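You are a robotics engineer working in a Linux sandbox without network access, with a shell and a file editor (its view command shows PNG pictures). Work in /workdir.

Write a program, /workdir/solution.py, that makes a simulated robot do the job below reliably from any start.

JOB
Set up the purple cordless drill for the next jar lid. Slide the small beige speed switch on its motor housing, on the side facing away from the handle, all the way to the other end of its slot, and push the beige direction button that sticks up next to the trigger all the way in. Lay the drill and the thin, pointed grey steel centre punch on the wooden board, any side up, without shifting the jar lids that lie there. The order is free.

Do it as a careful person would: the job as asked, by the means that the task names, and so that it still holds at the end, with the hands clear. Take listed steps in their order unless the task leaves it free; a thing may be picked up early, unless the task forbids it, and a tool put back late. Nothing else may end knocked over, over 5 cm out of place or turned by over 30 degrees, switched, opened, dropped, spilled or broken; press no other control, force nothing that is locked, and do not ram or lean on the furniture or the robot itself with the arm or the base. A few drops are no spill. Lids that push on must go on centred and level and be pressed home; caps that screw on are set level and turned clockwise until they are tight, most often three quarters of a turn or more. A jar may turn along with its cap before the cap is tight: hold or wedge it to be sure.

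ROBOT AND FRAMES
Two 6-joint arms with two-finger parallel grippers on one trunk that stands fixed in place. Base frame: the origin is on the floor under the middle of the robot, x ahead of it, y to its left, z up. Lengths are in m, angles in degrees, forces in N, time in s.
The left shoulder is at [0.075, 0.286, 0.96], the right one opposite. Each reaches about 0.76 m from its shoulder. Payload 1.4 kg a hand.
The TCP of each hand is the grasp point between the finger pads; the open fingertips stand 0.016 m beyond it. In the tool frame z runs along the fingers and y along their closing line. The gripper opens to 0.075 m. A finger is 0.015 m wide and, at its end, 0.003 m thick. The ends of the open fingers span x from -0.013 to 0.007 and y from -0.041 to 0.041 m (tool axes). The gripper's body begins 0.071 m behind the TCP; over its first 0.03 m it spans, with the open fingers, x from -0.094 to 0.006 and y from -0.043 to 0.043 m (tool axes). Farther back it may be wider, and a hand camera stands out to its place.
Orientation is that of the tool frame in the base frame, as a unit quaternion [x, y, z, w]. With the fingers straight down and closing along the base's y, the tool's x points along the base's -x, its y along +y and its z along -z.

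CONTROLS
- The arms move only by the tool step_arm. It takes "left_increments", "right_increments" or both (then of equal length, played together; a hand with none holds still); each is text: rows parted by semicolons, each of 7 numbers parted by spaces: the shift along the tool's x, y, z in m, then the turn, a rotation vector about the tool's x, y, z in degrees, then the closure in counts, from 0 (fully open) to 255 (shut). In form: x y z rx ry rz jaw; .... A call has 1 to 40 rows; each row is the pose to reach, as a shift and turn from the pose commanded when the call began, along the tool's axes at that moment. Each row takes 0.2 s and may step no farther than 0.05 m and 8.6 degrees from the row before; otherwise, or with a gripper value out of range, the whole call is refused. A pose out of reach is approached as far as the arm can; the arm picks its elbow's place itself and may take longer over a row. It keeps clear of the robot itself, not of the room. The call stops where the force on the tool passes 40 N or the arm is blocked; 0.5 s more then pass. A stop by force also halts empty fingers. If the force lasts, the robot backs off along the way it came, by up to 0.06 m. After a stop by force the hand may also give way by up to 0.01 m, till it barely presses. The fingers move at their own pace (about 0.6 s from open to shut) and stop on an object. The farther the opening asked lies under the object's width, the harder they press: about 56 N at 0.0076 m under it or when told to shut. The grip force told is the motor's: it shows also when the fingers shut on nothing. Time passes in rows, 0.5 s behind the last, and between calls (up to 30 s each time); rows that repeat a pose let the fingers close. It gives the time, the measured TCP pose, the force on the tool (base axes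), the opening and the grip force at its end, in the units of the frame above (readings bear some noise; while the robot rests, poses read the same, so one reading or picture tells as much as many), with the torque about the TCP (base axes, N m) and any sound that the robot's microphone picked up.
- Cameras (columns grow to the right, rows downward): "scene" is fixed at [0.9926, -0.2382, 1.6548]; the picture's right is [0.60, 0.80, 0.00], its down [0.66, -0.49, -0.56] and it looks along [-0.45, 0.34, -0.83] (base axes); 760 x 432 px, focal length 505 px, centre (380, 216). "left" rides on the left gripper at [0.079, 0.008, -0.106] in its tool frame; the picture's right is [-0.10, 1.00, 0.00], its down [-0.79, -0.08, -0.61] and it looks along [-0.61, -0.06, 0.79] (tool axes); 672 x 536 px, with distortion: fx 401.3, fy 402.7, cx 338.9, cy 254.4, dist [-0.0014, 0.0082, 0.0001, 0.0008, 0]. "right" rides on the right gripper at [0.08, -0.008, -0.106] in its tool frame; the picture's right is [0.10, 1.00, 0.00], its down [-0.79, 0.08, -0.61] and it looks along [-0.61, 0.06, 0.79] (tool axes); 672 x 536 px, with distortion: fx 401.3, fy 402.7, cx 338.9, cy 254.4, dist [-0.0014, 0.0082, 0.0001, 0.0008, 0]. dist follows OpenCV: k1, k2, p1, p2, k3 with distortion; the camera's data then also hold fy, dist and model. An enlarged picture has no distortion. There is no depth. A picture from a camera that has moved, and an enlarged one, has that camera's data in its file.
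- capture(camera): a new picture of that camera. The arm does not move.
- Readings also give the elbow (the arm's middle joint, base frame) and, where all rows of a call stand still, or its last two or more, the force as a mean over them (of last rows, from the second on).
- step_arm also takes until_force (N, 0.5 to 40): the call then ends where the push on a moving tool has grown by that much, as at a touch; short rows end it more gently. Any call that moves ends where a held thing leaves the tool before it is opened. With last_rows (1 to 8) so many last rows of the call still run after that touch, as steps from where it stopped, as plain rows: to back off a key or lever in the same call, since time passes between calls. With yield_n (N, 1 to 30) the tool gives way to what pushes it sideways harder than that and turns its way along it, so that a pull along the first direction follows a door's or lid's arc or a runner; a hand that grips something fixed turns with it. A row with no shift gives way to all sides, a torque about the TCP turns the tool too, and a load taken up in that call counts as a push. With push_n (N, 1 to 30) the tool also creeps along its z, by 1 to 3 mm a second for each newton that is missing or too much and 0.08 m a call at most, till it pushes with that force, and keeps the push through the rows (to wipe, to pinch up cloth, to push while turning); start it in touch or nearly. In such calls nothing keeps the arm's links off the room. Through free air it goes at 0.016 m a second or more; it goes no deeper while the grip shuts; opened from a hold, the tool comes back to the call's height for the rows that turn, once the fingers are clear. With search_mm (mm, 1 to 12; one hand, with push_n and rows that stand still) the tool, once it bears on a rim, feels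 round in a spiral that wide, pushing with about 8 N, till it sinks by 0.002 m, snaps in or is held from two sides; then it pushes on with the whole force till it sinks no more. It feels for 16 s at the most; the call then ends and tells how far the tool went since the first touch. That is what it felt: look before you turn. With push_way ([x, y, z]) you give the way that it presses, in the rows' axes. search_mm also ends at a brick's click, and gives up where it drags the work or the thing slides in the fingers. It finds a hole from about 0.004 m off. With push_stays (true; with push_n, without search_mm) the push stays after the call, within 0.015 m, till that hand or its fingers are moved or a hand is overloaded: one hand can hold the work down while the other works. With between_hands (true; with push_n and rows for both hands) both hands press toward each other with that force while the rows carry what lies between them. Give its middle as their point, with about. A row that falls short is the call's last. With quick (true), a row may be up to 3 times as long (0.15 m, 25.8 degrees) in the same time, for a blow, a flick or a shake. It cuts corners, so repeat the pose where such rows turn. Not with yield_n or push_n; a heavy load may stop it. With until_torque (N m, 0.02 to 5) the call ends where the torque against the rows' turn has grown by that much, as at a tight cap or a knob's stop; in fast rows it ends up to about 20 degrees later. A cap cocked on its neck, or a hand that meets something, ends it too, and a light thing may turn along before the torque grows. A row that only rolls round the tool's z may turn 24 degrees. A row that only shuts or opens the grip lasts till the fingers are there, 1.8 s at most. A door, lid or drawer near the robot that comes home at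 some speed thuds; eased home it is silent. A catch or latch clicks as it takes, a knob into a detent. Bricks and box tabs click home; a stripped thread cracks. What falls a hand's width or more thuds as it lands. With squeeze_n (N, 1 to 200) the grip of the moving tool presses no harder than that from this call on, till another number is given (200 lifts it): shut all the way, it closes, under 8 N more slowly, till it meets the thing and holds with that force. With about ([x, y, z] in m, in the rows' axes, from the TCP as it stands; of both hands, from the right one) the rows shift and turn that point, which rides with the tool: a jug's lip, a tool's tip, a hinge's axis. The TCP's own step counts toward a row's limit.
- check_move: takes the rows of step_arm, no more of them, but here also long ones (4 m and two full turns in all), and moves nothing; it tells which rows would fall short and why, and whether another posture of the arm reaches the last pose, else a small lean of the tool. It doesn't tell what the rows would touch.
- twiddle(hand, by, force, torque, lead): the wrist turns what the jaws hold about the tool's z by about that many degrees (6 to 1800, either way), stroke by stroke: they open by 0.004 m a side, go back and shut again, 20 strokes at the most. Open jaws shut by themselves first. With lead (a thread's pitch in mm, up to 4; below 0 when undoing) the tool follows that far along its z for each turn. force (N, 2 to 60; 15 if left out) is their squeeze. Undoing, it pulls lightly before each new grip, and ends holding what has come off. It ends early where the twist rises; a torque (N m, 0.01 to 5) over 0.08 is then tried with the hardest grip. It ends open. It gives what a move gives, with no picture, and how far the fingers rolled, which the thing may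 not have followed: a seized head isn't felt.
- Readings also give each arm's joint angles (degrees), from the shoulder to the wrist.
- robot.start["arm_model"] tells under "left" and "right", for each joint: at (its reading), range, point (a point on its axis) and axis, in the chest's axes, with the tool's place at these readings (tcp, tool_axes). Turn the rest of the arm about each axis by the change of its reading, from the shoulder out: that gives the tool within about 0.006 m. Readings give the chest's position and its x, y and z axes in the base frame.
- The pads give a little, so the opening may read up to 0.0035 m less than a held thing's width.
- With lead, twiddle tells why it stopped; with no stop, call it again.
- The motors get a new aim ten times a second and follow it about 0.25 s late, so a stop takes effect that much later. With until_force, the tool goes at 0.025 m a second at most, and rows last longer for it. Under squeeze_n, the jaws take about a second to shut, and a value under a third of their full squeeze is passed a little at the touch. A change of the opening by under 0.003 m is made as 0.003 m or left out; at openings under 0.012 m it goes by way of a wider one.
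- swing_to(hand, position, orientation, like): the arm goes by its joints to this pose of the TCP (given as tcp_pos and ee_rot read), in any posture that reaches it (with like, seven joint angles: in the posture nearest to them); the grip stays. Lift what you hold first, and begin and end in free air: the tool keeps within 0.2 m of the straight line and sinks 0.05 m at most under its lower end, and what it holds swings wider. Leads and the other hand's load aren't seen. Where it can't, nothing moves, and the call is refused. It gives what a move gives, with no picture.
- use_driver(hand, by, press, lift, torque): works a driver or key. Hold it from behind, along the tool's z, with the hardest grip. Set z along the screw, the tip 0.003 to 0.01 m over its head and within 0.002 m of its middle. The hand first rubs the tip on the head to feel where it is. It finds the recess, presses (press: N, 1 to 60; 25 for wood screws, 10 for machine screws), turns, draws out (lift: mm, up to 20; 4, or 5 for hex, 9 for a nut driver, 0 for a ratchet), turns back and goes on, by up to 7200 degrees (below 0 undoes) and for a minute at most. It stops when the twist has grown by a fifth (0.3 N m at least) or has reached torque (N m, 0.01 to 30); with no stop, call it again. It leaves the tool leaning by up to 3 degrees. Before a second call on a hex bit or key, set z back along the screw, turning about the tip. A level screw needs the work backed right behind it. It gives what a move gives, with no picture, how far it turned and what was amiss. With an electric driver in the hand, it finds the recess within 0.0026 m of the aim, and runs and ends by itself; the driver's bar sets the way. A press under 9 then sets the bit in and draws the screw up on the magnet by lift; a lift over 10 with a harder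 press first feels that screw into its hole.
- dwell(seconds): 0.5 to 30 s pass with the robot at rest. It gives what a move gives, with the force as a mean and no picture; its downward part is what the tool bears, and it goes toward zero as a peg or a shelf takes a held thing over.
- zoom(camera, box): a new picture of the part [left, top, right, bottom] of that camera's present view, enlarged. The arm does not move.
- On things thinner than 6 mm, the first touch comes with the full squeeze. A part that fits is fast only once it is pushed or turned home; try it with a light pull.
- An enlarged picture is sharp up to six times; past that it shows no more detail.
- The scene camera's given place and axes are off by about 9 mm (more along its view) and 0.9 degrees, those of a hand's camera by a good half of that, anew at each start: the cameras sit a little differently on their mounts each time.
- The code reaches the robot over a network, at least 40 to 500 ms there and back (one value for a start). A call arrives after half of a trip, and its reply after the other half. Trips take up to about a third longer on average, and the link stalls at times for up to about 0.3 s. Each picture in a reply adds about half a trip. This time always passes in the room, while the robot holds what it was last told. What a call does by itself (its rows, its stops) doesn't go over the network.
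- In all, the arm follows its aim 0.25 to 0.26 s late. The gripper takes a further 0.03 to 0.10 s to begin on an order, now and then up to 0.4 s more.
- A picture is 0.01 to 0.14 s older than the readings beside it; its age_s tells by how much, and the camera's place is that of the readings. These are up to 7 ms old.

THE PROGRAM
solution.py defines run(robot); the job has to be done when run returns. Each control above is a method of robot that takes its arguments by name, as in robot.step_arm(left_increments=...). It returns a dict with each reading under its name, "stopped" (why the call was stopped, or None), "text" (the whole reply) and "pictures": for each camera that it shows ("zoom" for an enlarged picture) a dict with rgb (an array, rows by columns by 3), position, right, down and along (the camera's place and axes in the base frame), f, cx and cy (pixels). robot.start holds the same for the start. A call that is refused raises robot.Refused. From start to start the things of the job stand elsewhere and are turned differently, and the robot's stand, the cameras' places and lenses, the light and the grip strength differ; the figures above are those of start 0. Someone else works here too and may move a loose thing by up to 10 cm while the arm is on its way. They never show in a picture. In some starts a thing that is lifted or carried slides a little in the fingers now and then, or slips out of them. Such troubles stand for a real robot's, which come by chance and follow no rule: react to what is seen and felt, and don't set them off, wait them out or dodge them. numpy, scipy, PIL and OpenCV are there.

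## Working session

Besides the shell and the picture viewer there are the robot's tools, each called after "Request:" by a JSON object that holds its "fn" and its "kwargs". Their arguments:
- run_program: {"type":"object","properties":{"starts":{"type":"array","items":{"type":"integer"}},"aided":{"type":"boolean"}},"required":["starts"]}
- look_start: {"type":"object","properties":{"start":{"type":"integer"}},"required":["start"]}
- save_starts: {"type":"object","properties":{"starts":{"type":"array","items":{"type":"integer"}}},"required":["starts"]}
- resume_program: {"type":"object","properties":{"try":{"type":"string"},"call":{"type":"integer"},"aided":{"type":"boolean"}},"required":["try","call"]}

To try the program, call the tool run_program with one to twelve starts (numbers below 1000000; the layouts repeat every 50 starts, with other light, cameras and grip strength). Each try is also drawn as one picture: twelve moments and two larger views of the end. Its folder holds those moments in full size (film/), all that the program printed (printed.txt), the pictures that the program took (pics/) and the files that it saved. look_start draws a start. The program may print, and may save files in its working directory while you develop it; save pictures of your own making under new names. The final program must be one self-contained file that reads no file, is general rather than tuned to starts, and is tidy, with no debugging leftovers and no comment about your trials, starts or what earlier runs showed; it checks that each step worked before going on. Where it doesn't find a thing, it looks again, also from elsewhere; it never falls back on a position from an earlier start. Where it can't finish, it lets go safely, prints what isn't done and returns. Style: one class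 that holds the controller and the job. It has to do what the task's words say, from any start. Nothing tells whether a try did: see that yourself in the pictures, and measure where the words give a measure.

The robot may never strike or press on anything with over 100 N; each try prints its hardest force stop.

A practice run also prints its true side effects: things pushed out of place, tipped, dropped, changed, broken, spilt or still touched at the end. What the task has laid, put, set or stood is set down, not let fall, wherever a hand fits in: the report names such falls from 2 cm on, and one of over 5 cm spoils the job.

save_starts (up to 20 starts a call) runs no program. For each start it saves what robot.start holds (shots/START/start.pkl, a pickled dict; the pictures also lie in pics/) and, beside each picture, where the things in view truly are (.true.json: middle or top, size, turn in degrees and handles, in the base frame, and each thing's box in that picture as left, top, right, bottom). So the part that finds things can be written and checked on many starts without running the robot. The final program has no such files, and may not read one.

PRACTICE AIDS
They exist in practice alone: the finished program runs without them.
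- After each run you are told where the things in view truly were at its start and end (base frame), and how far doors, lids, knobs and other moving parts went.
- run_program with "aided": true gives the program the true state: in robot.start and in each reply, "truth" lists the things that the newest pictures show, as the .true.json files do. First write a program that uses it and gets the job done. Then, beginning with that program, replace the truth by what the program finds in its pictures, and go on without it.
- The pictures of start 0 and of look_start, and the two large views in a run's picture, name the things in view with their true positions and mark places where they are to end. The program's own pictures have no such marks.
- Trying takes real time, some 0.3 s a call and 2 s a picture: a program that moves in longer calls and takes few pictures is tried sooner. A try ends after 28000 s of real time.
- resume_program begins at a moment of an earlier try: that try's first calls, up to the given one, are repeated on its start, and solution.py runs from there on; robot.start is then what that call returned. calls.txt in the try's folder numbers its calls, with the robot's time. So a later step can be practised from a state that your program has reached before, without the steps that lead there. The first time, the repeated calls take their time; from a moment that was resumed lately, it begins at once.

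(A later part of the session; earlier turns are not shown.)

```bash
cd /workdir; cat dev/src/d_things.py dev/src/e_find.py
```

```text
# ------------------------------------------------------------------------------- shapes of the things

TABLE_TOP = 0.76
BOARD_HALF, BOARD_THICKNESS = np.array([0.205, 0.134]), 0.033
BOARD_TOP = TABLE_TOP + BOARD_THICKNESS
LID_RADIUS, LID_HEIGHT = 0.036, 0.016
DRILL_HALF_HEIGHT, PUNCH_HALF_HEIGHT = 0.033, 0.005
SWITCH_TRAVEL, BUTTON_TRAVEL = 9.0, 8.0  # mm


def switch_parts(slid):
    """The speed switch, slid by so many mm from the front end of its slot."""
    return [solid("beige", block((6.2 - slid, 22.2 - slid), (86.5, 92.1), (-6.4, 6.4), 1)),
            solid("beige", block((12.8 - slid, 15.6 - slid), (88, 95.1), (-8.5, 8.5), 1))]


def button_parts(pushed):
    """The direction button, pushed in by so many mm."""
    return [solid("beige", block((1.1, 11.7), (25.3, 32.4), (8, 25.7 - pushed), 1.5))]


# The drill lies on its side: x runs toward the bit, y from the battery to the motor, z up.
BIT = solid("black", lathe([(114.2, 3.6), (209.5, 3.6)], 60.5, 8))
DRILL_BODY = [
    solid("black", lathe([(-67.1, 19.4), (-62.5, 25.1), (-57.2, 26.9), (-49.5, 28.4)], 60.5)),  # end cap
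    solid("purple", lathe([(-49.5, 28.4), (-10.2, 28.2), (33.6, 27.7), (46.7, 24.9)], 60.5)),  # motor housing
    solid("grey", lathe([(46.7, 24.9), (64.7, 24.2), (69.7, 20.9)], 60.5)),  # collar
    solid("black", lathe([(69.7, 17.2), (96.1, 17.2), (100.2, 16.0)], 60.5, 16)),  # chuck
    solid("steel", lathe([(100.2, 16.0), (114.2, 11.5)], 60.5, 16)),  # nose
    BIT,
    solid("black", block((-46.8, 41.3), (48.5, 72.5), (23.1, 32.7), 3)),  # upper pad
    solid("black", block((-46.8, 41.3), (48.5, 72.5), (-32.7, -23.1), 3)),  # lower pad
    solid("purple", loft([(14.3, -20.9, 13.6, 20), (-20.4, -30.1, 13.2, 21), (-62.3, -43.8, 5.6, 20)])),  # handle
    solid("purple", loft([(14.3, -20.9, 13.6, 20), (40, -22, 24, 21)])),  # neck
    solid("purple", block((-45.1, 9.4), (-91.3, -65.7), (-19.9, 19.9), 2)),  # foot
    solid("black", block((-47.7, 35.8), (-124.5, -91.3), (-32.7, 32.7), 4)),  # battery
    solid("grey", block((-48.2, 36.3), (-124.6, -121.5), (-33, 33), 1.5)),  # sole
    solid("beige", block((19.5, 31.9), (-1.5, 22.1), (-6.9, 6.9), 1.5)),  # trigger
]
DRILL = DRILL_BODY + switch_parts(SWITCH_TRAVEL / 2) + button_parts(BUTTON_TRAVEL / 2)
# The punch's frame lies in the middle of its shank, with x toward the point.
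PUNCH = [solid("steel", lathe([(-34, 4.5), (-28, 5.7), (31, 5.7), (34, 5.0)], sides=6)),
         solid("steel", lathe([(34, 4.4), (68, 1.1)], sides=12))]
BOARD = [solid("wood", block((-205, 205), (-134, 134), (-33, 0)))]
PLATFORM = solid("black", block((-80, 161), (-431, 431), (799, 863)))  # carries the arms
MAST = solid("black", [(y, z, x) for x, y, z in lathe([(863, 25.5), (1500, 25.5)], -49, 16)])


def gripper_parts(opening):
    """The gripper in the tool frame; only its fingertips have a known outline."""
    tip = [(4.6, 0, 15.7), (-6.1, 0, 16), (5.5, 0.8, 16), (5.5, 2.7, 15.5), (-6.1, 2.7, 16),
           (6, 0, -12), (6, 7.15, -12), (-28.4, 0, -12), (-28.4, 7.15, -12)]
    root = np.vstack([block((-29, 7), (-1, 8), (-10, -9)), block((-94, 7), (-1, 26), (-69, -55))])
    fingers = [solid(tint, [(x, side * (y + 500 * opening), z) for x, y, z in corners])
               for tint, corners in (("black", tip), ("unknown", root)) for side in (-1, 1)]
    return fingers + [solid("unknown", block((-94, 12), (-48, 48), (-85, -67)))]


# ----------------------------------------------------------------------- finding things in a wide view

CELL = 0.004
MAP_ORIGIN = np.array([-0.1, -0.8])
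MAP = MAP_ORIGIN + CELL * np.moveaxis(np.indices((300, 400)), 0, -1)


def cells_of(points):
    index = np.round((points[..., :2] - MAP_ORIGIN) / CELL).astype(np.int32)
    return np.clip(index[..., 0], 0, MAP.shape[0] - 1), np.clip(index[..., 1], 0, MAP.shape[1] - 1)


def map_points(height):
    return np.dstack([MAP, np.full(MAP.shape[:2], height)])


def area_under(*bodies):
    """The cells of the map under convex bodies, each given by its corners."""
    area = np.zeros(MAP.shape[:2], np.uint8)
    for corners in bodies:
        cv2.fillConvexPoly(area, cv2.convexHull(np.stack(cells_of(corners)[::-1], -1)), 1)
    return area > 0


def distance_to(area):
    return CELL * cv2.distanceTransform((~area).astype(np.uint8), cv2.DIST_L2, cv2.DIST_MASK_PRECISE).clip(0, 500)


def top_view(view, height):
    """The tints of the map's cells against the table's own, and which cells are in sight."""
    pixels = project(view, map_points(height))
    tints, seen = tints_at(view, pixels, 0.5), in_sight(view, pixels)
    pale = tints[seen & (np.abs(tints[..., 2]) < 0.35)]
    if len(pale) < 100:
        return tints, np.zeros_like(seen)
    return tints - np.median(pale[pale[:, 0] >= np.percentile(pale[:, 0], 40)], axis=0), seen


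def window_mean(image, half_length, half_width, yaw):
    """The mean of a map over a turned rectangle round each cell."""
    count = int(np.hypot(half_length, half_width) / CELL) + 1
    local = (CELL * (np.moveaxis(np.indices((2 * count + 1,) * 2), 0, -1) - count)) @ turn(Z, yaw)[:2, :2]
    kernel = np.clip(([half_length, half_width] - np.abs(local)) / CELL + 0.5, 0, 1).prod(-1)
    return cv2.filter2D(image.astype(np.float32), -1, kernel / kernel.sum(), borderType=cv2.BORDER_CONSTANT)


def peaks(score, least, apart):
    """The cells where a map of scores has its peaks, the highest first."""
    tops = (score >= ndimage.maximum_filter(score, int(2 * apart / CELL) + 1)) & (score > least)
    cells = []
    for cell in sorted(map(tuple, np.argwhere(tops)), key=lambda cell: -score[cell]):
        if all(length(MAP[cell] - MAP[other]) > apart for other in cells):
            cells.append(cell)
    return cells


def edge_margin(board, points):
    """How far inside the board's outline points lie."""
    return (BOARD_HALF - np.abs((points - spot(board)) @ board[:3, :2])).min(-1)


def resting_place(view, board, point, rise):
    """Where a point seen in a view lies, if it is rise above the board or the table."""
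    on_board = on_level(view.eye, point, BOARD_TOP + rise)
    if board is not None and edge_margin(board, on_board) > 0:
        return on_board
    return on_level(view.eye, point, TABLE_TOP + rise)


def ground_of(pose, half_height):
    return "wood" if pose[2, 3] - half_height > TABLE_TOP + BOARD_THICKNESS / 2 else "table"


def camera_correction(view):
    """How the camera truly stands against its given place, from the robot's platform and mast."""
    said = shift(*view.eye)
    seen = fit(view, moved_parts(inverse(said), [PLATFORM, MAST]), said, (40, 30, 20, 14, 10, 6, 4, 3),
               (0.009, 0.009, 0.009, 0.01, 0.01, 0.01), step=0.01)
    return said @ inverse(seen.pose) if seen.quality > 0.5 else identity()


def fit_board(view, guess):
    return fit(view, BOARD, guess, (25, 18, 12, 8, 6, 4, 3), (0.05, 0.05, 0.008, 0.012, 0.012, 0.3), step=0.005)


def find_board(view):
    """The board's top: a wooden rectangle with something else all round it."""
    tints, seen = top_view(view, BOARD_TOP - 0.01)
    wood = np.clip((tints[..., 2] - 0.3) / 0.15, -1, 1) * seen
    yaws = np.arange(0, 180, 6)
    scores = []
    for yaw in yaws:
        inner, outer = BOARD_HALF + 0.01, BOARD_HALF + 0.04
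        rim = window_mean(wood, *outer, yaw) * outer.prod() - window_mean(wood, *inner, yaw) * inner.prod()
        inside, outside = window_mean(wood, *BOARD_HALF, yaw), -rim / (outer.prod() - inner.prod())
        scores.append(np.maximum(inside, 0) * np.maximum(outside, 0))
    for cell in peaks(np.max(scores, 0), 0.1, 0.1)[:3]:
        centre = on_level(view.eye, np.r_[MAP[cell], BOARD_TOP - 0.01], BOARD_TOP)
        found = fit_board(view, flat(*centre, yaws[np.argmax(scores, 0)[cell]]))
        if found.quality > 0.55 and found.seen > 0.45:
            return flat(*on_level(view.eye, spot(found.pose), BOARD_TOP), yaw_of(found.pose))
    return None


def board_has_moved(view, board):
    """Whether a view shows the board some way from this pose."""
    start = search(view, BOARD, board @ turn(Z, np.arange(-24, 25, 3)), level_shifts(0.11, 0.01), 0.01, step=0.015)[0]
    found = fit_board(view, start)
    corners = [on_level(view.eye, apply(pose, BOARD[0].corners), BOARD_TOP) for pose in (found.pose, board)]
    return found.seen > 0.25 and found.quality > 0.55 and length(corners[0] - corners[1]).max() > 0.02


def find_lids(view, board):
    """The middles of the jar lids on the board: white discs in dark bands."""
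    height = BOARD_TOP + 0.85 * LID_HEIGHT
    tints, seen = top_view(view, height)
    on_board = (edge_margin(board, on_level(view.eye, map_points(height), BOARD_TOP)) > 0.003) & seen
    if not on_board.any():
        return []
    wood = np.median(tints[on_board], axis=0)
    bare = (tints[..., 2] < 0.4 * wood[2]) & on_board
    banded = window_mean(bare & (tints[..., 0] < -0.45), LID_RADIUS, LID_RADIUS, 0) > 0.03
    white = window_mean((tints[..., 2] < 0.17 * wood[2]) & on_board, 0.025, 0.025, 0) > 0.2
    disc = cv2.getStructuringElement(cv2.MORPH_ELLIPSE, (int(2 * LID_RADIUS / CELL) + 1,) * 2)
    filled = cv2.filter2D(bare.astype(np.float32), -1, disc / disc.sum())
    cells = peaks(filled, 0.45, 1.7 * LID_RADIUS)
    return [np.r_[MAP[cell], BOARD_TOP] for cell in cells if white[cell] and banded[cell]]


def find_drill(view, board):
    """The drill, by its outline near something purple. It lies level, unless it has fallen across the board's edge."""
    height = TABLE_TOP + 0.05
    tints, seen = top_view(view, height)
    purple = np.clip(tints[..., 1] - 0.6 * np.abs(tints[..., 2] + 0.2) - 0.1, 0, 0.2) * seen
    for cell in peaks(window_mean(purple, 0.04, 0.04, 0), 0.01, 0.15)[:3]:
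        middle = resting_place(view, board, np.r_[MAP[cell], height], 0.05) - (0.05 - DRILL_HALF_HEIGHT) * UP
        guesses = flat(*middle, np.arange(0, 360, 10)) @ shift(y=-0.03)
        ground = ground_of(guesses[0], DRILL_HALF_HEIGHT)
        starts = search(view, DRILL, guesses, level_shifts(0.08, 0.008), 0.008, ground)[:3]
        level, aslant = (best_fit(view, DRILL, starts, (14, 10, 8, 6, 4, 3, 2), (0.03, 0.03, 0.008, tilt, tilt, 0.3),
                                  ground, 0.004) for tilt in (0.04, 0.3))
        if aslant.quality > max(level.quality + 0.07, 0.5) and aslant.seen > 0.5 and not is_level(aslant.pose):
            origin = spot(aslant.pose)
            depth = max(origin[2] - apply(aslant.pose, part.corners)[:, 2].min() for part in DRILL)
            return shift(*on_level(view.eye, origin, TABLE_TOP + depth) - origin) @ aslant.pose
        if level.quality > 0.5 and level.seen > 0.5:
            return flat(*on_level(view.eye, spot(level.pose), middle[2]), yaw_of(level.pose))
    return None


def punch_guesses(view, board):
    """Poses of thin, dark, colourless bars of about the punch's length within reach, the likeliest first."""
    height = TABLE_TOP + PUNCH_HALF_HEIGHT
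    tints, seen = top_view(view, height)
    round_about = np.dstack([ndimage.median_filter(tints[::2, ::2, k], 7) for k in range(3)])
    round_about = cv2.resize(round_about, tints.shape[1::-1])
    darker, cooler = (round_about - tints)[..., 0], (round_about - tints)[..., 2]
    on_wood = np.clip(round_about[..., 2] / 0.5, 0, 1)
    colour = np.abs(tints[..., 1]) + np.abs(tints[..., 2]) * (1 - on_wood)
    bar = np.clip((1 - on_wood) * darker + on_wood * cooler, 0, 0.5) * (colour < 0.45) * seen
    yaws = np.arange(0, 180, 7.5)
    scores = [window_mean(bar, 0.038, 0.005, yaw) - 2 * window_mean(bar, 0.075, 0.03, yaw) for yaw in yaws]
    reachable = np.any([length(MAP - arm_base(hand)[:2]) < 0.72 for hand in HANDS], 0) & (MAP[..., 0] > 0.1)
    best_yaws = yaws[np.argmax(scores, 0)]
    return [flat(*resting_place(view, board, np.r_[MAP[cell], height], PUNCH_HALF_HEIGHT), best_yaws[cell])
            for cell in peaks(np.max(scores, 0) * reachable, 0.06, 0.05)]


def punch_likeness(view, pose, ground):
    """How much a pose shows a punch: a plain, dark shank and a sharply edged point, with even ground all round."""
    points, normals, _, _ = contour(view, PUNCH, pose, 0.0015, ground)
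    blur = 0.0003 / pixel_size(view, spot(pose))
    lines = project(view, points[:, None] + normals[:, None] * np.arange(-0.0015, 0.0101, 0.0005)[:, None])
    tints, seen = tints_at(view, lines, blur) * TINT_WEIGHTS, in_sight(view, lines).all(1)
    x, y, _ = apply(inverse(pose), points).T
    stretches = [(side * y > 0) & (np.abs(x - middle) < half)
                 for middle, half in ((0, 0.026), (0.052, 0.012)) for side in (1, -1)] + [x < -0.03, x > 0.064]
    stretches = np.array(stretches) & seen
    if not stretches[:2].any(1).all():
        return 0.0
    around = np.array([np.median(tints[stretch if stretch.any() else stretches[count % 2], -9:].mean(1), 0)
                       for count, stretch in enumerate(stretches)])
    edges = length(tints[:, 2:7] - tints[:, :5]).max(1)
    point = np.mean([min(np.median(edges[stretch]) / 0.3, 1) if stretch.any() else 0.3 for stretch in stretches[2:4]])
    top = np.dstack(np.broadcast_arrays(np.arange(-22, 25, 1.5), np.arange(-3, 3.1, 1.5)[:, None], 4)) / 1000
    shank = tints_at(view, project(view, apply(pose, top)), blur) * TINT_WEIGHTS
    lettering = min(np.abs(np.diff(shank[..., 0], axis=1)).mean() / 0.08, 1)
    toward_ground = unit((np.array(TINTS[ground]) - TINTS["steel"]) * TINT_WEIGHTS)
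    contrast = around @ toward_ground - np.percentile(shank @ toward_ground, 30)
    sides = np.clip(contrast[:4] / max(contrast.max(), 0.4), 0, 1).reshape(2, 2).min(1).sum()
    unevenness = np.sort(length(around - np.median(around, 0)))[-2:].mean() / max(np.median(contrast), 0.5)
    return (sides + point - lettering - min(unevenness, 1)) / 3


def fit_punch(view, guess, radius, turns=(0,)):
    """The punch near a guess that is turned by any of these angles."""
    ground = ground_of(guess, PUNCH_HALF_HEIGHT)
    guesses = guess @ turn(Z, np.arange(-12, 13, 3))
    start = search(view, PUNCH[:1], guesses, level_shifts(radius, 0.002), 0.002, ground, 0.003)[0]
    shank = fit(view, PUNCH[:1], start, (3, 2, 1.5, 1, 1), (0.01, 0.01, 0.002, 0.01, 0.01, 0.2), ground, 0.001)
    along = np.arange(-0.01, 0.011, 0.002)
    ends = [shank.pose @ turn(Z, angle) @ shift(x=along) for angle in turns]
    qualities = np.array([[punch_likeness(view, pose, ground) for pose in poses] for poses in ends]) - 5 * np.abs(along)
    end = qualities.mean(1).argmax()
    return SimpleNamespace(pose=ends[end][qualities[end].argmax()], seen=shank.seen, quality=qualities[end].max())


def bare_table(view):
    """Which cells of the map show the bare table top, and which are in sight."""
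    tints, seen = top_view(view, TABLE_TOP)
    brightness, purple, warmth = np.moveaxis(tints, -1, 0)
    bright = (brightness > -1.0) & (brightness > ndimage.grey_closing(brightness, 13) - 0.45)
    return seen & bright & (np.abs(purple) < 0.15) & (np.abs(warmth) < 0.22), seen


def table_outline(bare):
    """The convex area that the largest patch of bare table spans."""
    labels, count = ndimage.label(ndimage.binary_opening(bare, iterations=4))
    if not count:
        return np.zeros_like(bare)
    return area_under(MAP[labels == 1 + np.bincount(labels.ravel())[1:].argmax()])


# ------------------------------------------------------------------------ measuring in a hand's view


def fit_fingertips(view, tool):
    """Where the open fingertips are seen, against where the hand's camera should see them."""
    parts = gripper_parts(FULL_OPENING)
    across = np.arange(-0.014, 0.0141, 0.001)
    shifts = np.c_[tuple(combinations(across, across, np.arange(-0.02, 0.0201, 0.002)))] @ view.axes.T
    start = search(view, parts, [tool], shifts, 0.0012, step=0.002)[0]
    return fit(view, parts, start, (2, 1.5, 1, 0.7, 0.7), (0.01, 0.01, 0.01, 1e-5, 1e-5, 1e-5), step=0.0007)


def fit_drill_near(view, guess, radius):
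    """The drill near a guess. A fit can stick with just one end met, so a poor one is rocked about each end."""
    ground = ground_of(guess, DRILL_HALF_HEIGHT)
    settings = (6, 5, 4, 3, 2, 1.5, 1, 1), (0.02, 0.02, 0.02, 0.06, 0.06, 0.15), ground
    rise, yaw = combinations((0, -0.01, 0.01), (0, -6, 6))
    starts = search(view, DRILL_BODY, guess @ flat(0, 0, rise, yaw), level_shifts(radius, 0.004), 0.004, ground)[:2]
    best = best_fit(view, DRILL_BODY, [guess, *starts], *settings)
    rocking = np.array([end @ turn(axis, angle) @ inverse(end) for end in shift(0, [0.06, -0.1], 0.03)
                        for axis in (X, Y, Z) for angle in (-4, 4)])
    for _ in range(2):
        if best.quality < 0.52:
            best = best_fit(view, DRILL_BODY, [best.pose, *(best.pose @ rocking)], *settings)
    return best


def drill_tints(view, drill, points):
    """How bright and how beige rows of points on the drill (in mm) look; nan where they are hidden."""
    pixels = project(view, apply(drill, points / 1000))
    tints = np.where(in_sight(view, pixels)[..., None], tints_at(view, pixels, 1.0), np.nan)
    return tints[..., 0], tints[..., 2] - tints[..., 1]


def button_area(view, drill):
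    """How much (mm²) shows of the direction button, which sinks into the housing but for a corner when it is in."""
    x, y = np.meshgrid(np.arange(-8, 14.1), np.arange(10, 33.1))
    tints = np.array(drill_tints(view, drill, np.dstack([x, y, np.full_like(x, 21.5)])))
    around, middle = (x > -2) & (y > 23), (np.abs(x - 6) < 4) & (y > 26)
    if np.isnan(tints[:, around]).mean() > 0.2:
        raise RuntimeError("can't see the direction button")
    brighter, beiger = tints - np.nanpercentile(tints, 30, (1, 2), keepdims=True)
    patches = ndimage.label((brighter > 0.15) & (beiger > 0.55) & around)[0]
    return np.sum(np.isin(patches, patches[middle]) & (patches > 0))


def switch_position(view, drill):
    """How far (mm) the speed switch is from the front end of its slot."""
    x, z = np.meshgrid(np.arange(-10, 29.6, 0.5), (-3, 0, 3))
    profile = drill_tints(view, drill, np.dstack([x, np.full_like(x, 92.1), z]))[1].mean(0)
    places = np.arange(-3, SWITCH_TRAVEL + 3.1, 0.25)
    on_plate = np.abs(x[0] - (14.2 - places[:, None])) < 8
    hidden = np.isnan(profile).mean() > 0.4
    contrast = [0.0 if hidden else np.nanmean(profile[on]) - np.nanmean(profile[~on]) for on in on_plate]
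    if max(contrast) < 0.3:
        raise RuntimeError("can't see the speed switch")
    return places[np.argmax(contrast)]
```

```bash
cd /workdir; cat dev/src/g_job.py
```

```text
# ------------------------------------------------------------------------------------------- the job

FREE, LOADED, GENTLE = 0.035, 0.018, 0.008  # the length of a row
NEAR, CLOSE = 0.045, 0.018  # how far back along its fingers a hand takes its closer looks
SHORTFALL = 0.005  # an outstretched hand sags toward its shoulder by about this much more than is read
HOLD_FORCE = 20
PRESS_FORCES = (12, 18, 24, 30)
SLIDE_FORCES = (12, 17, 22, 27, 32)
BUTTON_CORNER = 20  # mm²
MOST_STEPS, MOST_VAIN_SURVEYS = 18, 3


def stepped(ways, stride):
    """Rows no longer than stride through the same number of poses for each hand."""
    rows = []
    for starts, ends in zip(ways.swapaxes(0, 1), ways.swapaxes(0, 1)[1:]):
        longest = max(length(spot(ends - starts)).max(), 0.28 * length(spin_of(inverse(starts) @ ends)).max())
        shares = np.linspace(0, 1, int(longest / stride) + 2)[1:]
        rows.append([between(start, end, shares) for start, end in zip(starts, ends)])
    return np.concatenate(rows, 1)


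class DrillJob:
    """Controls the robot and does the job: look, plan, do one step, and look again."""

    def __init__(self, robot):
        self.robot = robot
        self.troubles = (RuntimeError, robot.Refused)
        self.readings = robot.start
        self.skew = {hand: identity() for hand in HANDS}  # how each wrist is truly turned against its reading
        self.command = {hand: self.read(hand) for hand in HANDS}
        self.trim = {hand: identity() for hand in HANDS}  # how each hand's command lies against its aim
        self.opening = {hand: FULL_OPENING for hand in HANDS}
        self.mount = {}  # how far each hand's camera sits from its given place, in the tool frame
        self.scene_correction = None
        self.scene = SimpleNamespace(board=None, lids=[], poses={}, failures={hand: [] for hand in HANDS},
                                     obstacles=fixed_obstacles())
        self.at_work = {}  # the thing that each hand is near
        self.doubts = []  # poses in which a closer look didn't find the thing
        self.vain_surveys = 0
        self.button_in = False
        self.switch_start = None  # where the speed switch was first seen
        self.switch_way = -1  # the way that it has to go, along the drill's x
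        self.switch_over = False

    # ---- moving

    def read(self, hand):
        """The tool's pose as the motors tell it."""
        return make_pose(self.readings[hand + "_tcp_pos"], Rotation.from_quat(self.readings[hand + "_ee_rot"]))

    def tool(self, hand):
        """The tool's pose, set right by what its camera has shown."""
        return self.read(hand) @ self.skew[hand]

    def aim(self, hand):
        return self.command[hand] @ inverse(self.trim[hand])

    def arm(self, hand):
        return arm_balls(hand, self.read(hand), self.opening[hand])

    def settle(self, hand):
        """Count further moves from where friction has left the hand."""
        self.trim[hand] = inverse(self.tool(hand)) @ self.command[hand]

    def renew_command(self, hand):
        """Command a free hand to stay where it is; after a row that fell short its command is only roughly known."""
        with suppress(self.robot.Refused):
            pose = self.read(hand)
            self.readings = self.robot.swing_to(hand=hand, position=list(self.readings[hand + "_tcp_pos"]),
                                                orientation=list(self.readings[hand + "_ee_rot"]),
                                                like=list(self.readings[hand + "_joint angles"]))
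            self.command[hand] = pose
        self.settle(hand)

    def play(self, commands):
        """One call with rows of commanded poses; keeps track of where the commands have got to."""
        increments = {}
        for hand, poses in commands.items():
            steps, closure = inverse(self.command[hand]) @ poses, round(255 * (1 - self.opening[hand] / FULL_OPENING))
            increments[hand + "_increments"] = "; ".join(" ".join(f"{value:.5f}" for value in row) + f" {closure}"
                                                         for row in np.c_[spot(steps), np.degrees(spin_of(steps))])
        self.readings = self.robot.step_arm(**increments)
        if self.readings["stopped"]:
            for hand in HANDS:
                self.command[hand] = self.read(hand)
                self.settle(hand)
            raise RuntimeError(f"a move was stopped: {self.readings['stopped']}")
        short = re.search(r"out of reach.*?row (\d+)", self.readings["text"])
        self.command.update({hand: poses[int(short[1]) - 1 if short else -1] for hand, poses in commands.items()})
        if short:
            raise RuntimeError("an arm couldn't follow its way")

    def move(self, ways, stride):
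        """Aim one hand or both through poses."""
        aims = stepped(np.array([[self.aim(hand), *way] for hand, way in ways.items()]), stride)
        rows = stepped(np.array([[self.command[hand], *within_reach(hand, way @ self.trim[hand])]
                                 for hand, way in zip(ways, aims)]), FREE)
        for first in range(0, rows.shape[1], 40):
            self.play(dict(zip(ways, rows[:, first:first + 40])))

    def sweep(self, hand, way, stride):
        """A long move, over which the friction that the hand stood under is forgotten."""
        self.trim[hand] = inverse(self.skew[hand])
        self.move({hand: way}, stride)

    def set_opening(self, hand, opening):
        if opening != self.opening[hand]:
            self.opening[hand] = opening
            self.play({hand: self.command[hand][None]})

    def reach(self, hand, goal, stride, tolerance):
        """Bring a free hand to a pose. The soft arm stops short, so what is left is commanded again."""
        for count in range(4):
            self.move({hand: [goal]}, stride)
            self.settle(hand)
            missing = length(spot(goal - self.tool(hand)))
            if missing < tolerance + 0.0005 * count or missing > 0.03:
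                break
        if missing > tolerance + 0.006:
            raise RuntimeError(f"the {hand} hand stays {1000 * missing:.0f} mm off its aim")

    def travel(self, hand, goal):
        """Take a free hand to about a pose, clear of the things and of the other arm."""
        if length(goal - self.tool(hand)).max() > 0.2 or length(spot(goal - self.tool(hand))) > 0.03:
            self.sweep(hand, plan_travel(self.scene, hand, self.tool(hand), goal, self.opening[hand],
                                         self.arm(OTHER[hand])), FREE)
            self.settle(hand)

    def touch_down(self, hand, depth=0.003):
        """Lower a hand till it, or what it holds, rests on what is under it, and leave it aiming so much deeper."""
        stalled = 0
        for _ in range(50):
            height = self.read(hand)[2, 3]
            if height - self.command[hand][2, 3] > (0.008 if stalled >= 2 else 0.025):
                self.sweep(hand, [shift(z=-depth) @ self.tool(hand)], GENTLE)
                return
            self.move({hand: [shift(z=-0.005) @ self.aim(hand)]}, GENTLE)
            stalled = stalled + 1 if height - self.read(hand)[2, 3] < 0.002 else 0
        raise RuntimeError(f"the {hand} hand finds nothing to rest on")

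    # ---- looking

    def view_of(self, camera, picture):
        """A picture with its camera set right and the robot marked as hidden."""
        if camera == "scene":
            view = make_view(picture, identity() if self.scene_correction is None else self.scene_correction)
        else:
            tool = self.tool(camera)
            view = make_view(picture, tool @ shift(*-self.mount.get(camera, np.zeros(3))) @ inverse(self.read(camera)))
            hide_parts(view, gripper_parts(self.readings[camera + "_width"]), tool, 6 if camera in self.mount else 30)
        for hand in HANDS:
            if camera == "scene" or hand != camera and hand not in self.at_work:
                hide_balls(view, self.arm(hand))
        if camera == "scene" and self.scene_correction is not None:
            hide_parts(view, [PLATFORM, MAST], identity(), 3)
        return view

    def capture(self, camera):
        return self.view_of(camera, self.robot.capture(camera=camera)["pictures"][camera])

    def close_up(self, camera, view, point):
        """A sharp view of what lies round a point."""
        if camera != "scene":
            return view
        size = np.array(view.hidden.shape[::-1])
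        half = np.array([0.11, 0.08]) / pixel_size(view, point)
        middle = np.clip(project(view, point), half, size - half)
        box = np.r_[middle - half, middle + half].astype(int).tolist()
        return self.view_of(camera, self.robot.zoom(camera=camera, box=box)["pictures"]["zoom"])

    def park(self, choice):
        """Take both arms out of the fixed camera's way, to their first or their second choice of places."""
        eye = np.array(self.robot.start["pictures"]["scene"]["position"])
        for hand in sorted(HANDS, key=lambda hand: -OUTWARD[hand] * self.tool(hand)[1, 3]):
            poses = parking_poses(hand, eye)
            elsewhere = poses[length(spot(poses - poses[0])) > 0.15]
            self.skew[hand] = identity()
            self.renew_command(hand)
            self.travel(hand, (poses, elsewhere)[choice][0])
            self.set_opening(hand, FULL_OPENING)

    def viewpoints(self):
        """Ever more views of the table: from the fixed camera with the arms out of its way, then from the hands."""
        for choice in (0, 1):
            self.park(choice)
            if self.scene_correction is None:
                self.scene_correction = camera_correction(self.capture("scene"))
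            yield "scene", self.capture("scene")
        for hand in HANDS:
            for heading, radius in ((-40, 0.3), (-10, 0.3), (20, 0.3), (-45, 0.45), (-15, 0.45), (15, 0.45)):
                place = shift(*arm_base(hand)[:2], 1.0) @ turn(Z, OUTWARD[hand] * heading) @ shift(x=radius)
                self.travel(hand, place @ pointing(0, 100 * (radius - 0.45)))
                yield hand, self.capture(hand)
            self.park(0)

    def punch_credit(self, guess):
        """A bar needs less proof where the punch should be, and more far from there or where it has been doubted."""
        credit = -0.1 * sum(length(spot(guess - pose)) < 0.03 for pose in self.doubts)
        if "punch" in self.scene.poses:
            away = length(spot(guess - self.scene.poses["punch"]))
            credit += np.interp(away, (0.03, 0.04, 0.15, 0.16), (0.12, 0, 0, -0.1))
        return credit

    def find_punch(self, camera, view, board):
        """The bar that looks most like the punch; failing that, the punch's last pose if that is out of sight."""
        known = [self.scene.poses["punch"]] if "punch" in self.scene.poses else []
        best, best_quality = None, 0.5
        for guess in sorted(punch_guesses(view, board) + known, key=self.punch_credit, reverse=True)[:12]:
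            found = fit_punch(self.close_up(camera, view, spot(guess)), guess, 0.02, (0, 180))
            if found.seen > 0.5 and found.quality + self.punch_credit(guess) > best_quality:
                centre = resting_place(view, board, spot(found.pose), PUNCH_HALF_HEIGHT)
                best, best_quality = flat(*centre, yaw_of(found.pose)), found.quality + self.punch_credit(guess)
            if best_quality > 0.62:
                break
        if best is None and known and camera == "scene":
            if not in_sight(view, project(view, apply(known[0], PUNCH_THING.balls[:, :3]))).all():
                return known[0]
        return best

    def doubt(self, thing, pose):
        """From close by, the thing wasn't at this pose."""
        self.doubts.append(pose)
        self.scene.poses.pop(thing.name, None)

    def survey(self):
        """Find the board, the lids, the drill and the punch, and where the table is free."""
        board = drill = punch = None
        views = []
        for camera, view in self.viewpoints():
            views.append(view)
            board = find_board(view) if board is None else board
            drill = find_drill(view, board) if drill is None else drill
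            if drill is not None:
                hide_parts(view, DRILL, drill, 2)
            if board is not None:
                punch = self.find_punch(camera, view, board) if punch is None else punch
            missing = [name for name, pose in (("board", board), ("drill", drill), ("punch", punch)) if pose is None]
            if not missing:
                self.park(0)
                self.scene = make_scene(self.scene, views, board, drill, punch)
                return
        self.vain_surveys += 1
        self.doubts.clear()
        self.scene.poses = {name: pose for name, pose in self.scene.poses.items() if name not in missing}
        raise RuntimeError("can't find the " + " and the ".join(missing))

    def calibrate(self, hand):
        """Find out how a hand's camera sits, from where it sees its own fingertips."""
        if hand in self.mount:
            return
        best_quality = 0.5
        for pose in poses_before_bare_table(self.scene, hand):
            self.travel(hand, pose)
            tool = self.tool(hand)
            found = fit_fingertips(make_view(self.robot.capture(camera=hand)["pictures"][hand], identity()), tool)
            if found.quality > best_quality:
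                best_quality, self.mount[hand] = found.quality, spot(inverse(tool) @ found.pose)
            if best_quality > 0.75:
                break
        if hand not in self.mount:
            raise RuntimeError(f"can't make out the {hand} fingertips")

    def look_from(self, hand, thing, guess, tool, back):
        """Look at a thing from so far back along the fingers from a tool pose in its frame.

        That the thing seems tilted against the guess tells how the wrist is skewed.
        """
        self.reach(hand, guess @ tool @ shift(z=-back), LOADED, 0.001 + back / 15)
        view = self.capture(hand)
        found = thing.fit(view, guess, 0.036 if back == STANDOFF else 0.012)
        if found.quality < thing.least_quality[back != STANDOFF] or found.seen < 0.25:
            self.doubt(thing, guess)
            raise RuntimeError(f"the {thing.name} isn't where it was seen")
        now = self.tool(hand)
        tilt = Rotation.from_rotvec(np.cross(found.pose[:3, 2], guess[:3, 2]))
        righting = make_pose(spot(now), tilt) @ shift(*-spot(now))
        self.skew[hand] = self.skew[hand] @ inverse(now) @ righting @ now
        self.settle(hand)
        return SimpleNamespace(pose=righting @ found.pose, view=view, pose_in_view=found.pose)

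    def approach(self, hand, thing, tool, opening):
        """Bring a hand near a tool pose in a thing's frame, guided by its camera; returns the last look."""
        self.calibrate(hand)
        pose = self.scene.poses[thing.name]
        self.at_work[hand] = thing
        self.travel(hand, pose @ tool @ shift(z=-STANDOFF))
        self.set_opening(hand, opening)
        pose = self.look_from(hand, thing, pose, tool, STANDOFF).pose
        return self.look_from(hand, thing, pose, tool, NEAR)

    def check_board(self, carry):
        """Before a thing is set down, make sure that the board is still where it was."""
        view = self.capture("scene")
        for pose in hanging_poses(carry.thing, carry.grip, self.tool(carry.hand)):
            hide_parts(view, carry.thing.parts, pose, 6)
        if board_has_moved(view, self.scene.board):
            raise RuntimeError("the board has been moved")

    # ---- handling

    def holds(self, hand):
        return self.readings[hand + "_width"] > 0.004 and self.readings[hand + "_grip_force"] > 5

    def take(self, hand, thing, tool):
        """Grip a thing with this tool pose in its frame; returns the thing's pose."""
        pose = self.approach(hand, thing, tool, thing.opening).pose
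        self.reach(hand, shift(z=thing.hover) @ pose @ tool, GENTLE, 0.002)
        if thing.hover:
            self.touch_down(hand, 0.011)
        self.set_opening(hand, 0.0)
        if not thing.held_width[0] < self.readings[hand + "_width"] < thing.held_width[1]:
            self.doubt(thing, pose)
            raise RuntimeError(f"the fingers missed the {thing.name}")
        return pose

    def withdraw(self):
        """Set down what the hands hold, and draw them back along their fingers."""
        while self.at_work:
            hand, thing = self.at_work.popitem()
            if self.holds(hand):
                with suppress(*self.troubles):
                    self.touch_down(hand)
                with suppress(*self.troubles):
                    self.set_opening(hand, np.clip(self.readings[hand + "_width"] + 0.016, thing.release, FULL_OPENING))
            with suppress(*self.troubles):
                self.move({hand: [self.tool(hand) @ shift(z=-STANDOFF)]}, LOADED)

    def bear(self, carry, start, end):
        """Lead a gripped thing between two places on its route, with the arm braced against its weight."""
        places = np.linspace(start, end, int(6 * abs(end - start)) + 2)[1:]
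        tools = tool_of(carry.grip, on_route(carry.route, places))
        loads = carry.load * np.clip(3 * np.minimum(places, 3 - places), 0, 1)
        centres = apply(hanging_poses(carry.thing, carry.grip, tools)[:, 0], carry.thing.mass_centre)
        self.sweep(carry.hand, bent(carry.hand, tools, np.outer(loads, UP), centres), LOADED)
        if not self.holds(carry.hand):
            raise RuntimeError(f"the {carry.thing.name} slipped out of the fingers")
        if length(spot(self.tool(carry.hand) - tools[-1])[:2]) > 0.035:
            raise RuntimeError(f"the {carry.thing.name} didn't get to where it was led")

    def carry(self, carry):
        """Take a thing and bring it down on its goal; if anything gets in the way, back to where it was."""
        hand, thing, grip, route = carry.hand, carry.thing, carry.grip, carry.route
        tool = tool_on(grip, route[0, 4])
        pose = self.take(hand, thing, tool)
        error = stance_of(grip, pose, route[0, 4]) - route[0]
        error[2:4] = (apply(self.tool(hand), grip.pinch)[2] - route[0, 2], (error[3] + 180) % 360 - 180)
        route[:2] += error
        route[2:, :2] += SHORTFALL * unit(route[3, :2] - arm_base(hand)[:2])
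        route[3, 2] += 0.008
        try:
            self.bear(carry, 0, 2)
            if carry.load:
                self.check_board(carry)
            self.bear(carry, 2, 3)
        except RuntimeError:
            if self.holds(hand):
                places = np.linspace(0, 3, 31)
                self.bear(carry, places[length(on_route(route, places)[:, :3] - spot(self.tool(hand))).argmin()], 0)
            else:
                self.scene.poses[thing.name] = shift(*spot(self.tool(hand))[:2] - route[0, :2]) @ pose
            raise
        self.scene.poses[thing.name] = carry.goal

    def press_button(self):
        """Push the direction button with shut fingers, ever harder till it is seen to be in."""
        plan = plan_press(self.scene, self.scene.poses["drill"])
        hand, tool = plan.hand, plan.tool
        seen = self.approach(hand, DRILL_THING, tool, 0.0)
        for force in PRESS_FORCES:
            if button_area(seen.view, seen.pose_in_view) < BUTTON_CORNER:
                break
            drill = self.look_from(hand, DRILL_THING, seen.pose, tool, CLOSE).pose
            above, pushed = drill @ tool @ shift(z=-0.005), shift(z=-BUTTON_TRAVEL / 1000) @ drill @ tool
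            self.reach(hand, above, GENTLE, 0.001)
            self.move({hand: [pushed, bent(hand, pushed, -force * UP, apply(pushed, FINGERTIP))]}, GENTLE)
            self.move({hand: [pushed, above]}, GENTLE)
            seen = self.look_from(hand, DRILL_THING, drill, tool, NEAR)
        if button_area(seen.view, seen.pose_in_view) >= BUTTON_CORNER:
            raise RuntimeError("the direction button didn't go in")
        self.button_in = True

    def switch_is_over(self, seen, pushes):
        """Whether the switch has run the length of its slot. Each push allows for a little more misreading."""
        position = switch_position(seen.view, seen.pose_in_view)
        if self.switch_start is None:
            self.switch_start, self.switch_way = position, -1 if position < SWITCH_TRAVEL / 2 else 1
        return SWITCH_TRAVEL - abs(position - self.switch_start) < 0.2 + 0.45 * pushes

    def slide_switch(self):
        """One hand holds the drill down; the other pushes the speed switch, ever harder till it is seen to be over."""
        way = self.switch_way
        plan = plan_slide(self.scene, self.scene.poses["drill"], way)
        hand, holder, tool = plan.hand, OTHER[plan.hand], plan.tool
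        self.calibrate(hand)
        self.take(holder, DRILL_THING, tool_on(FROM_BATTERY, plan.hold_tilt))
        gripping = self.aim(holder)
        holding = bent(holder, gripping, -HOLD_FORCE * UP)
        self.move({holder: [holding]}, GENTLE)
        seen = self.approach(hand, DRILL_THING, tool, 0.0)
        self.switch_over = self.switch_is_over(seen, 0)
        for pushes, force in enumerate(SLIDE_FORCES, 1):
            if self.switch_over or self.switch_way != way:
                break
            drill = self.look_from(hand, DRILL_THING, seen.pose, tool, CLOSE).pose
            beside, start, end = drill @ shift([0, 0, 0.016 * way], [0.003, 0, 0]) @ tool
            point, lean = apply(drill, (0.014, 0.09, 0)), -(1 + force / 6) * drill[:3, 1]
            push = way * force * drill[:3, 0] + lean
            self.reach(hand, beside, GENTLE, 0.001)
            self.move({hand: [bent(hand, start, lean / 2, point), bent(hand, end, push, point)],
                       holder: [holding, bent(holder, holding, -0.5 * push, point)]}, GENTLE)
            self.move({hand: [end, beside], holder: [holding, holding]}, GENTLE)
            seen = self.look_from(hand, DRILL_THING, drill, tool, NEAR)
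            self.switch_over = self.switch_is_over(seen, pushes)
        self.move({holder: [gripping]}, GENTLE)
        if not self.switch_over and self.switch_way == way:
            raise RuntimeError("the speed switch didn't go over")

    # ---- deciding

    def left_to_do(self):
        steps = {"slide the speed switch": self.switch_over, "push the direction button": self.button_in}
        for thing in (DRILL_THING, PUNCH_THING):
            pose = self.scene.poses.get(thing.name)
            placed = pose is not None and np.isfinite(goal_risk(self.scene, thing, pose))
            steps[f"lay the {thing.name} on the board"] = placed
        return [step for step, done in steps.items() if not done]

    def do_next_step(self):
        """Do what comes next in the scene as it is now; returns False if nothing is left."""
        scene, work = self.scene, (not self.button_in, 0 if self.switch_over else self.switch_way)
        plan = plan_drill(scene, *work) if goal_risk(scene, PUNCH_THING, scene.poses["punch"]) < 12 else None
        if plan is None or plan.cost > HOPELESS / 2:
            unhindered = plan_drill(without(scene, PUNCH_THING), *work)
            if plan is None or unhindered.cost < plan.cost - 20:
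                self.carry(plan_punch(scene, unhindered))
                return True
        if plan.cost >= NO_WAY:
            raise RuntimeError("found no way to handle the drill")
        if plan.first:
            self.carry(plan.first)
        elif not self.button_in:
            self.press_button()
        elif not self.switch_over:
            self.slide_switch()
        elif plan.last:
            self.carry(plan.last)
        else:
            return False
        return True

    def run(self):
        for _ in range(MOST_STEPS):
            try:
                self.survey()
                if not self.do_next_step():
                    break
            except self.troubles as trouble:
                print(f"Trouble: {trouble}.")
                for hand in self.at_work:
                    self.scene.failures[hand].append(self.tool(hand))
            self.withdraw()
            if self.vain_surveys == MOST_VAIN_SURVEYS:
                break
        undone = self.left_to_do()
        print("Not done: " + ", ".join(undone) + "." if undone else "The job is done.")


def run(robot):
    DrillJob(robot).run()
```

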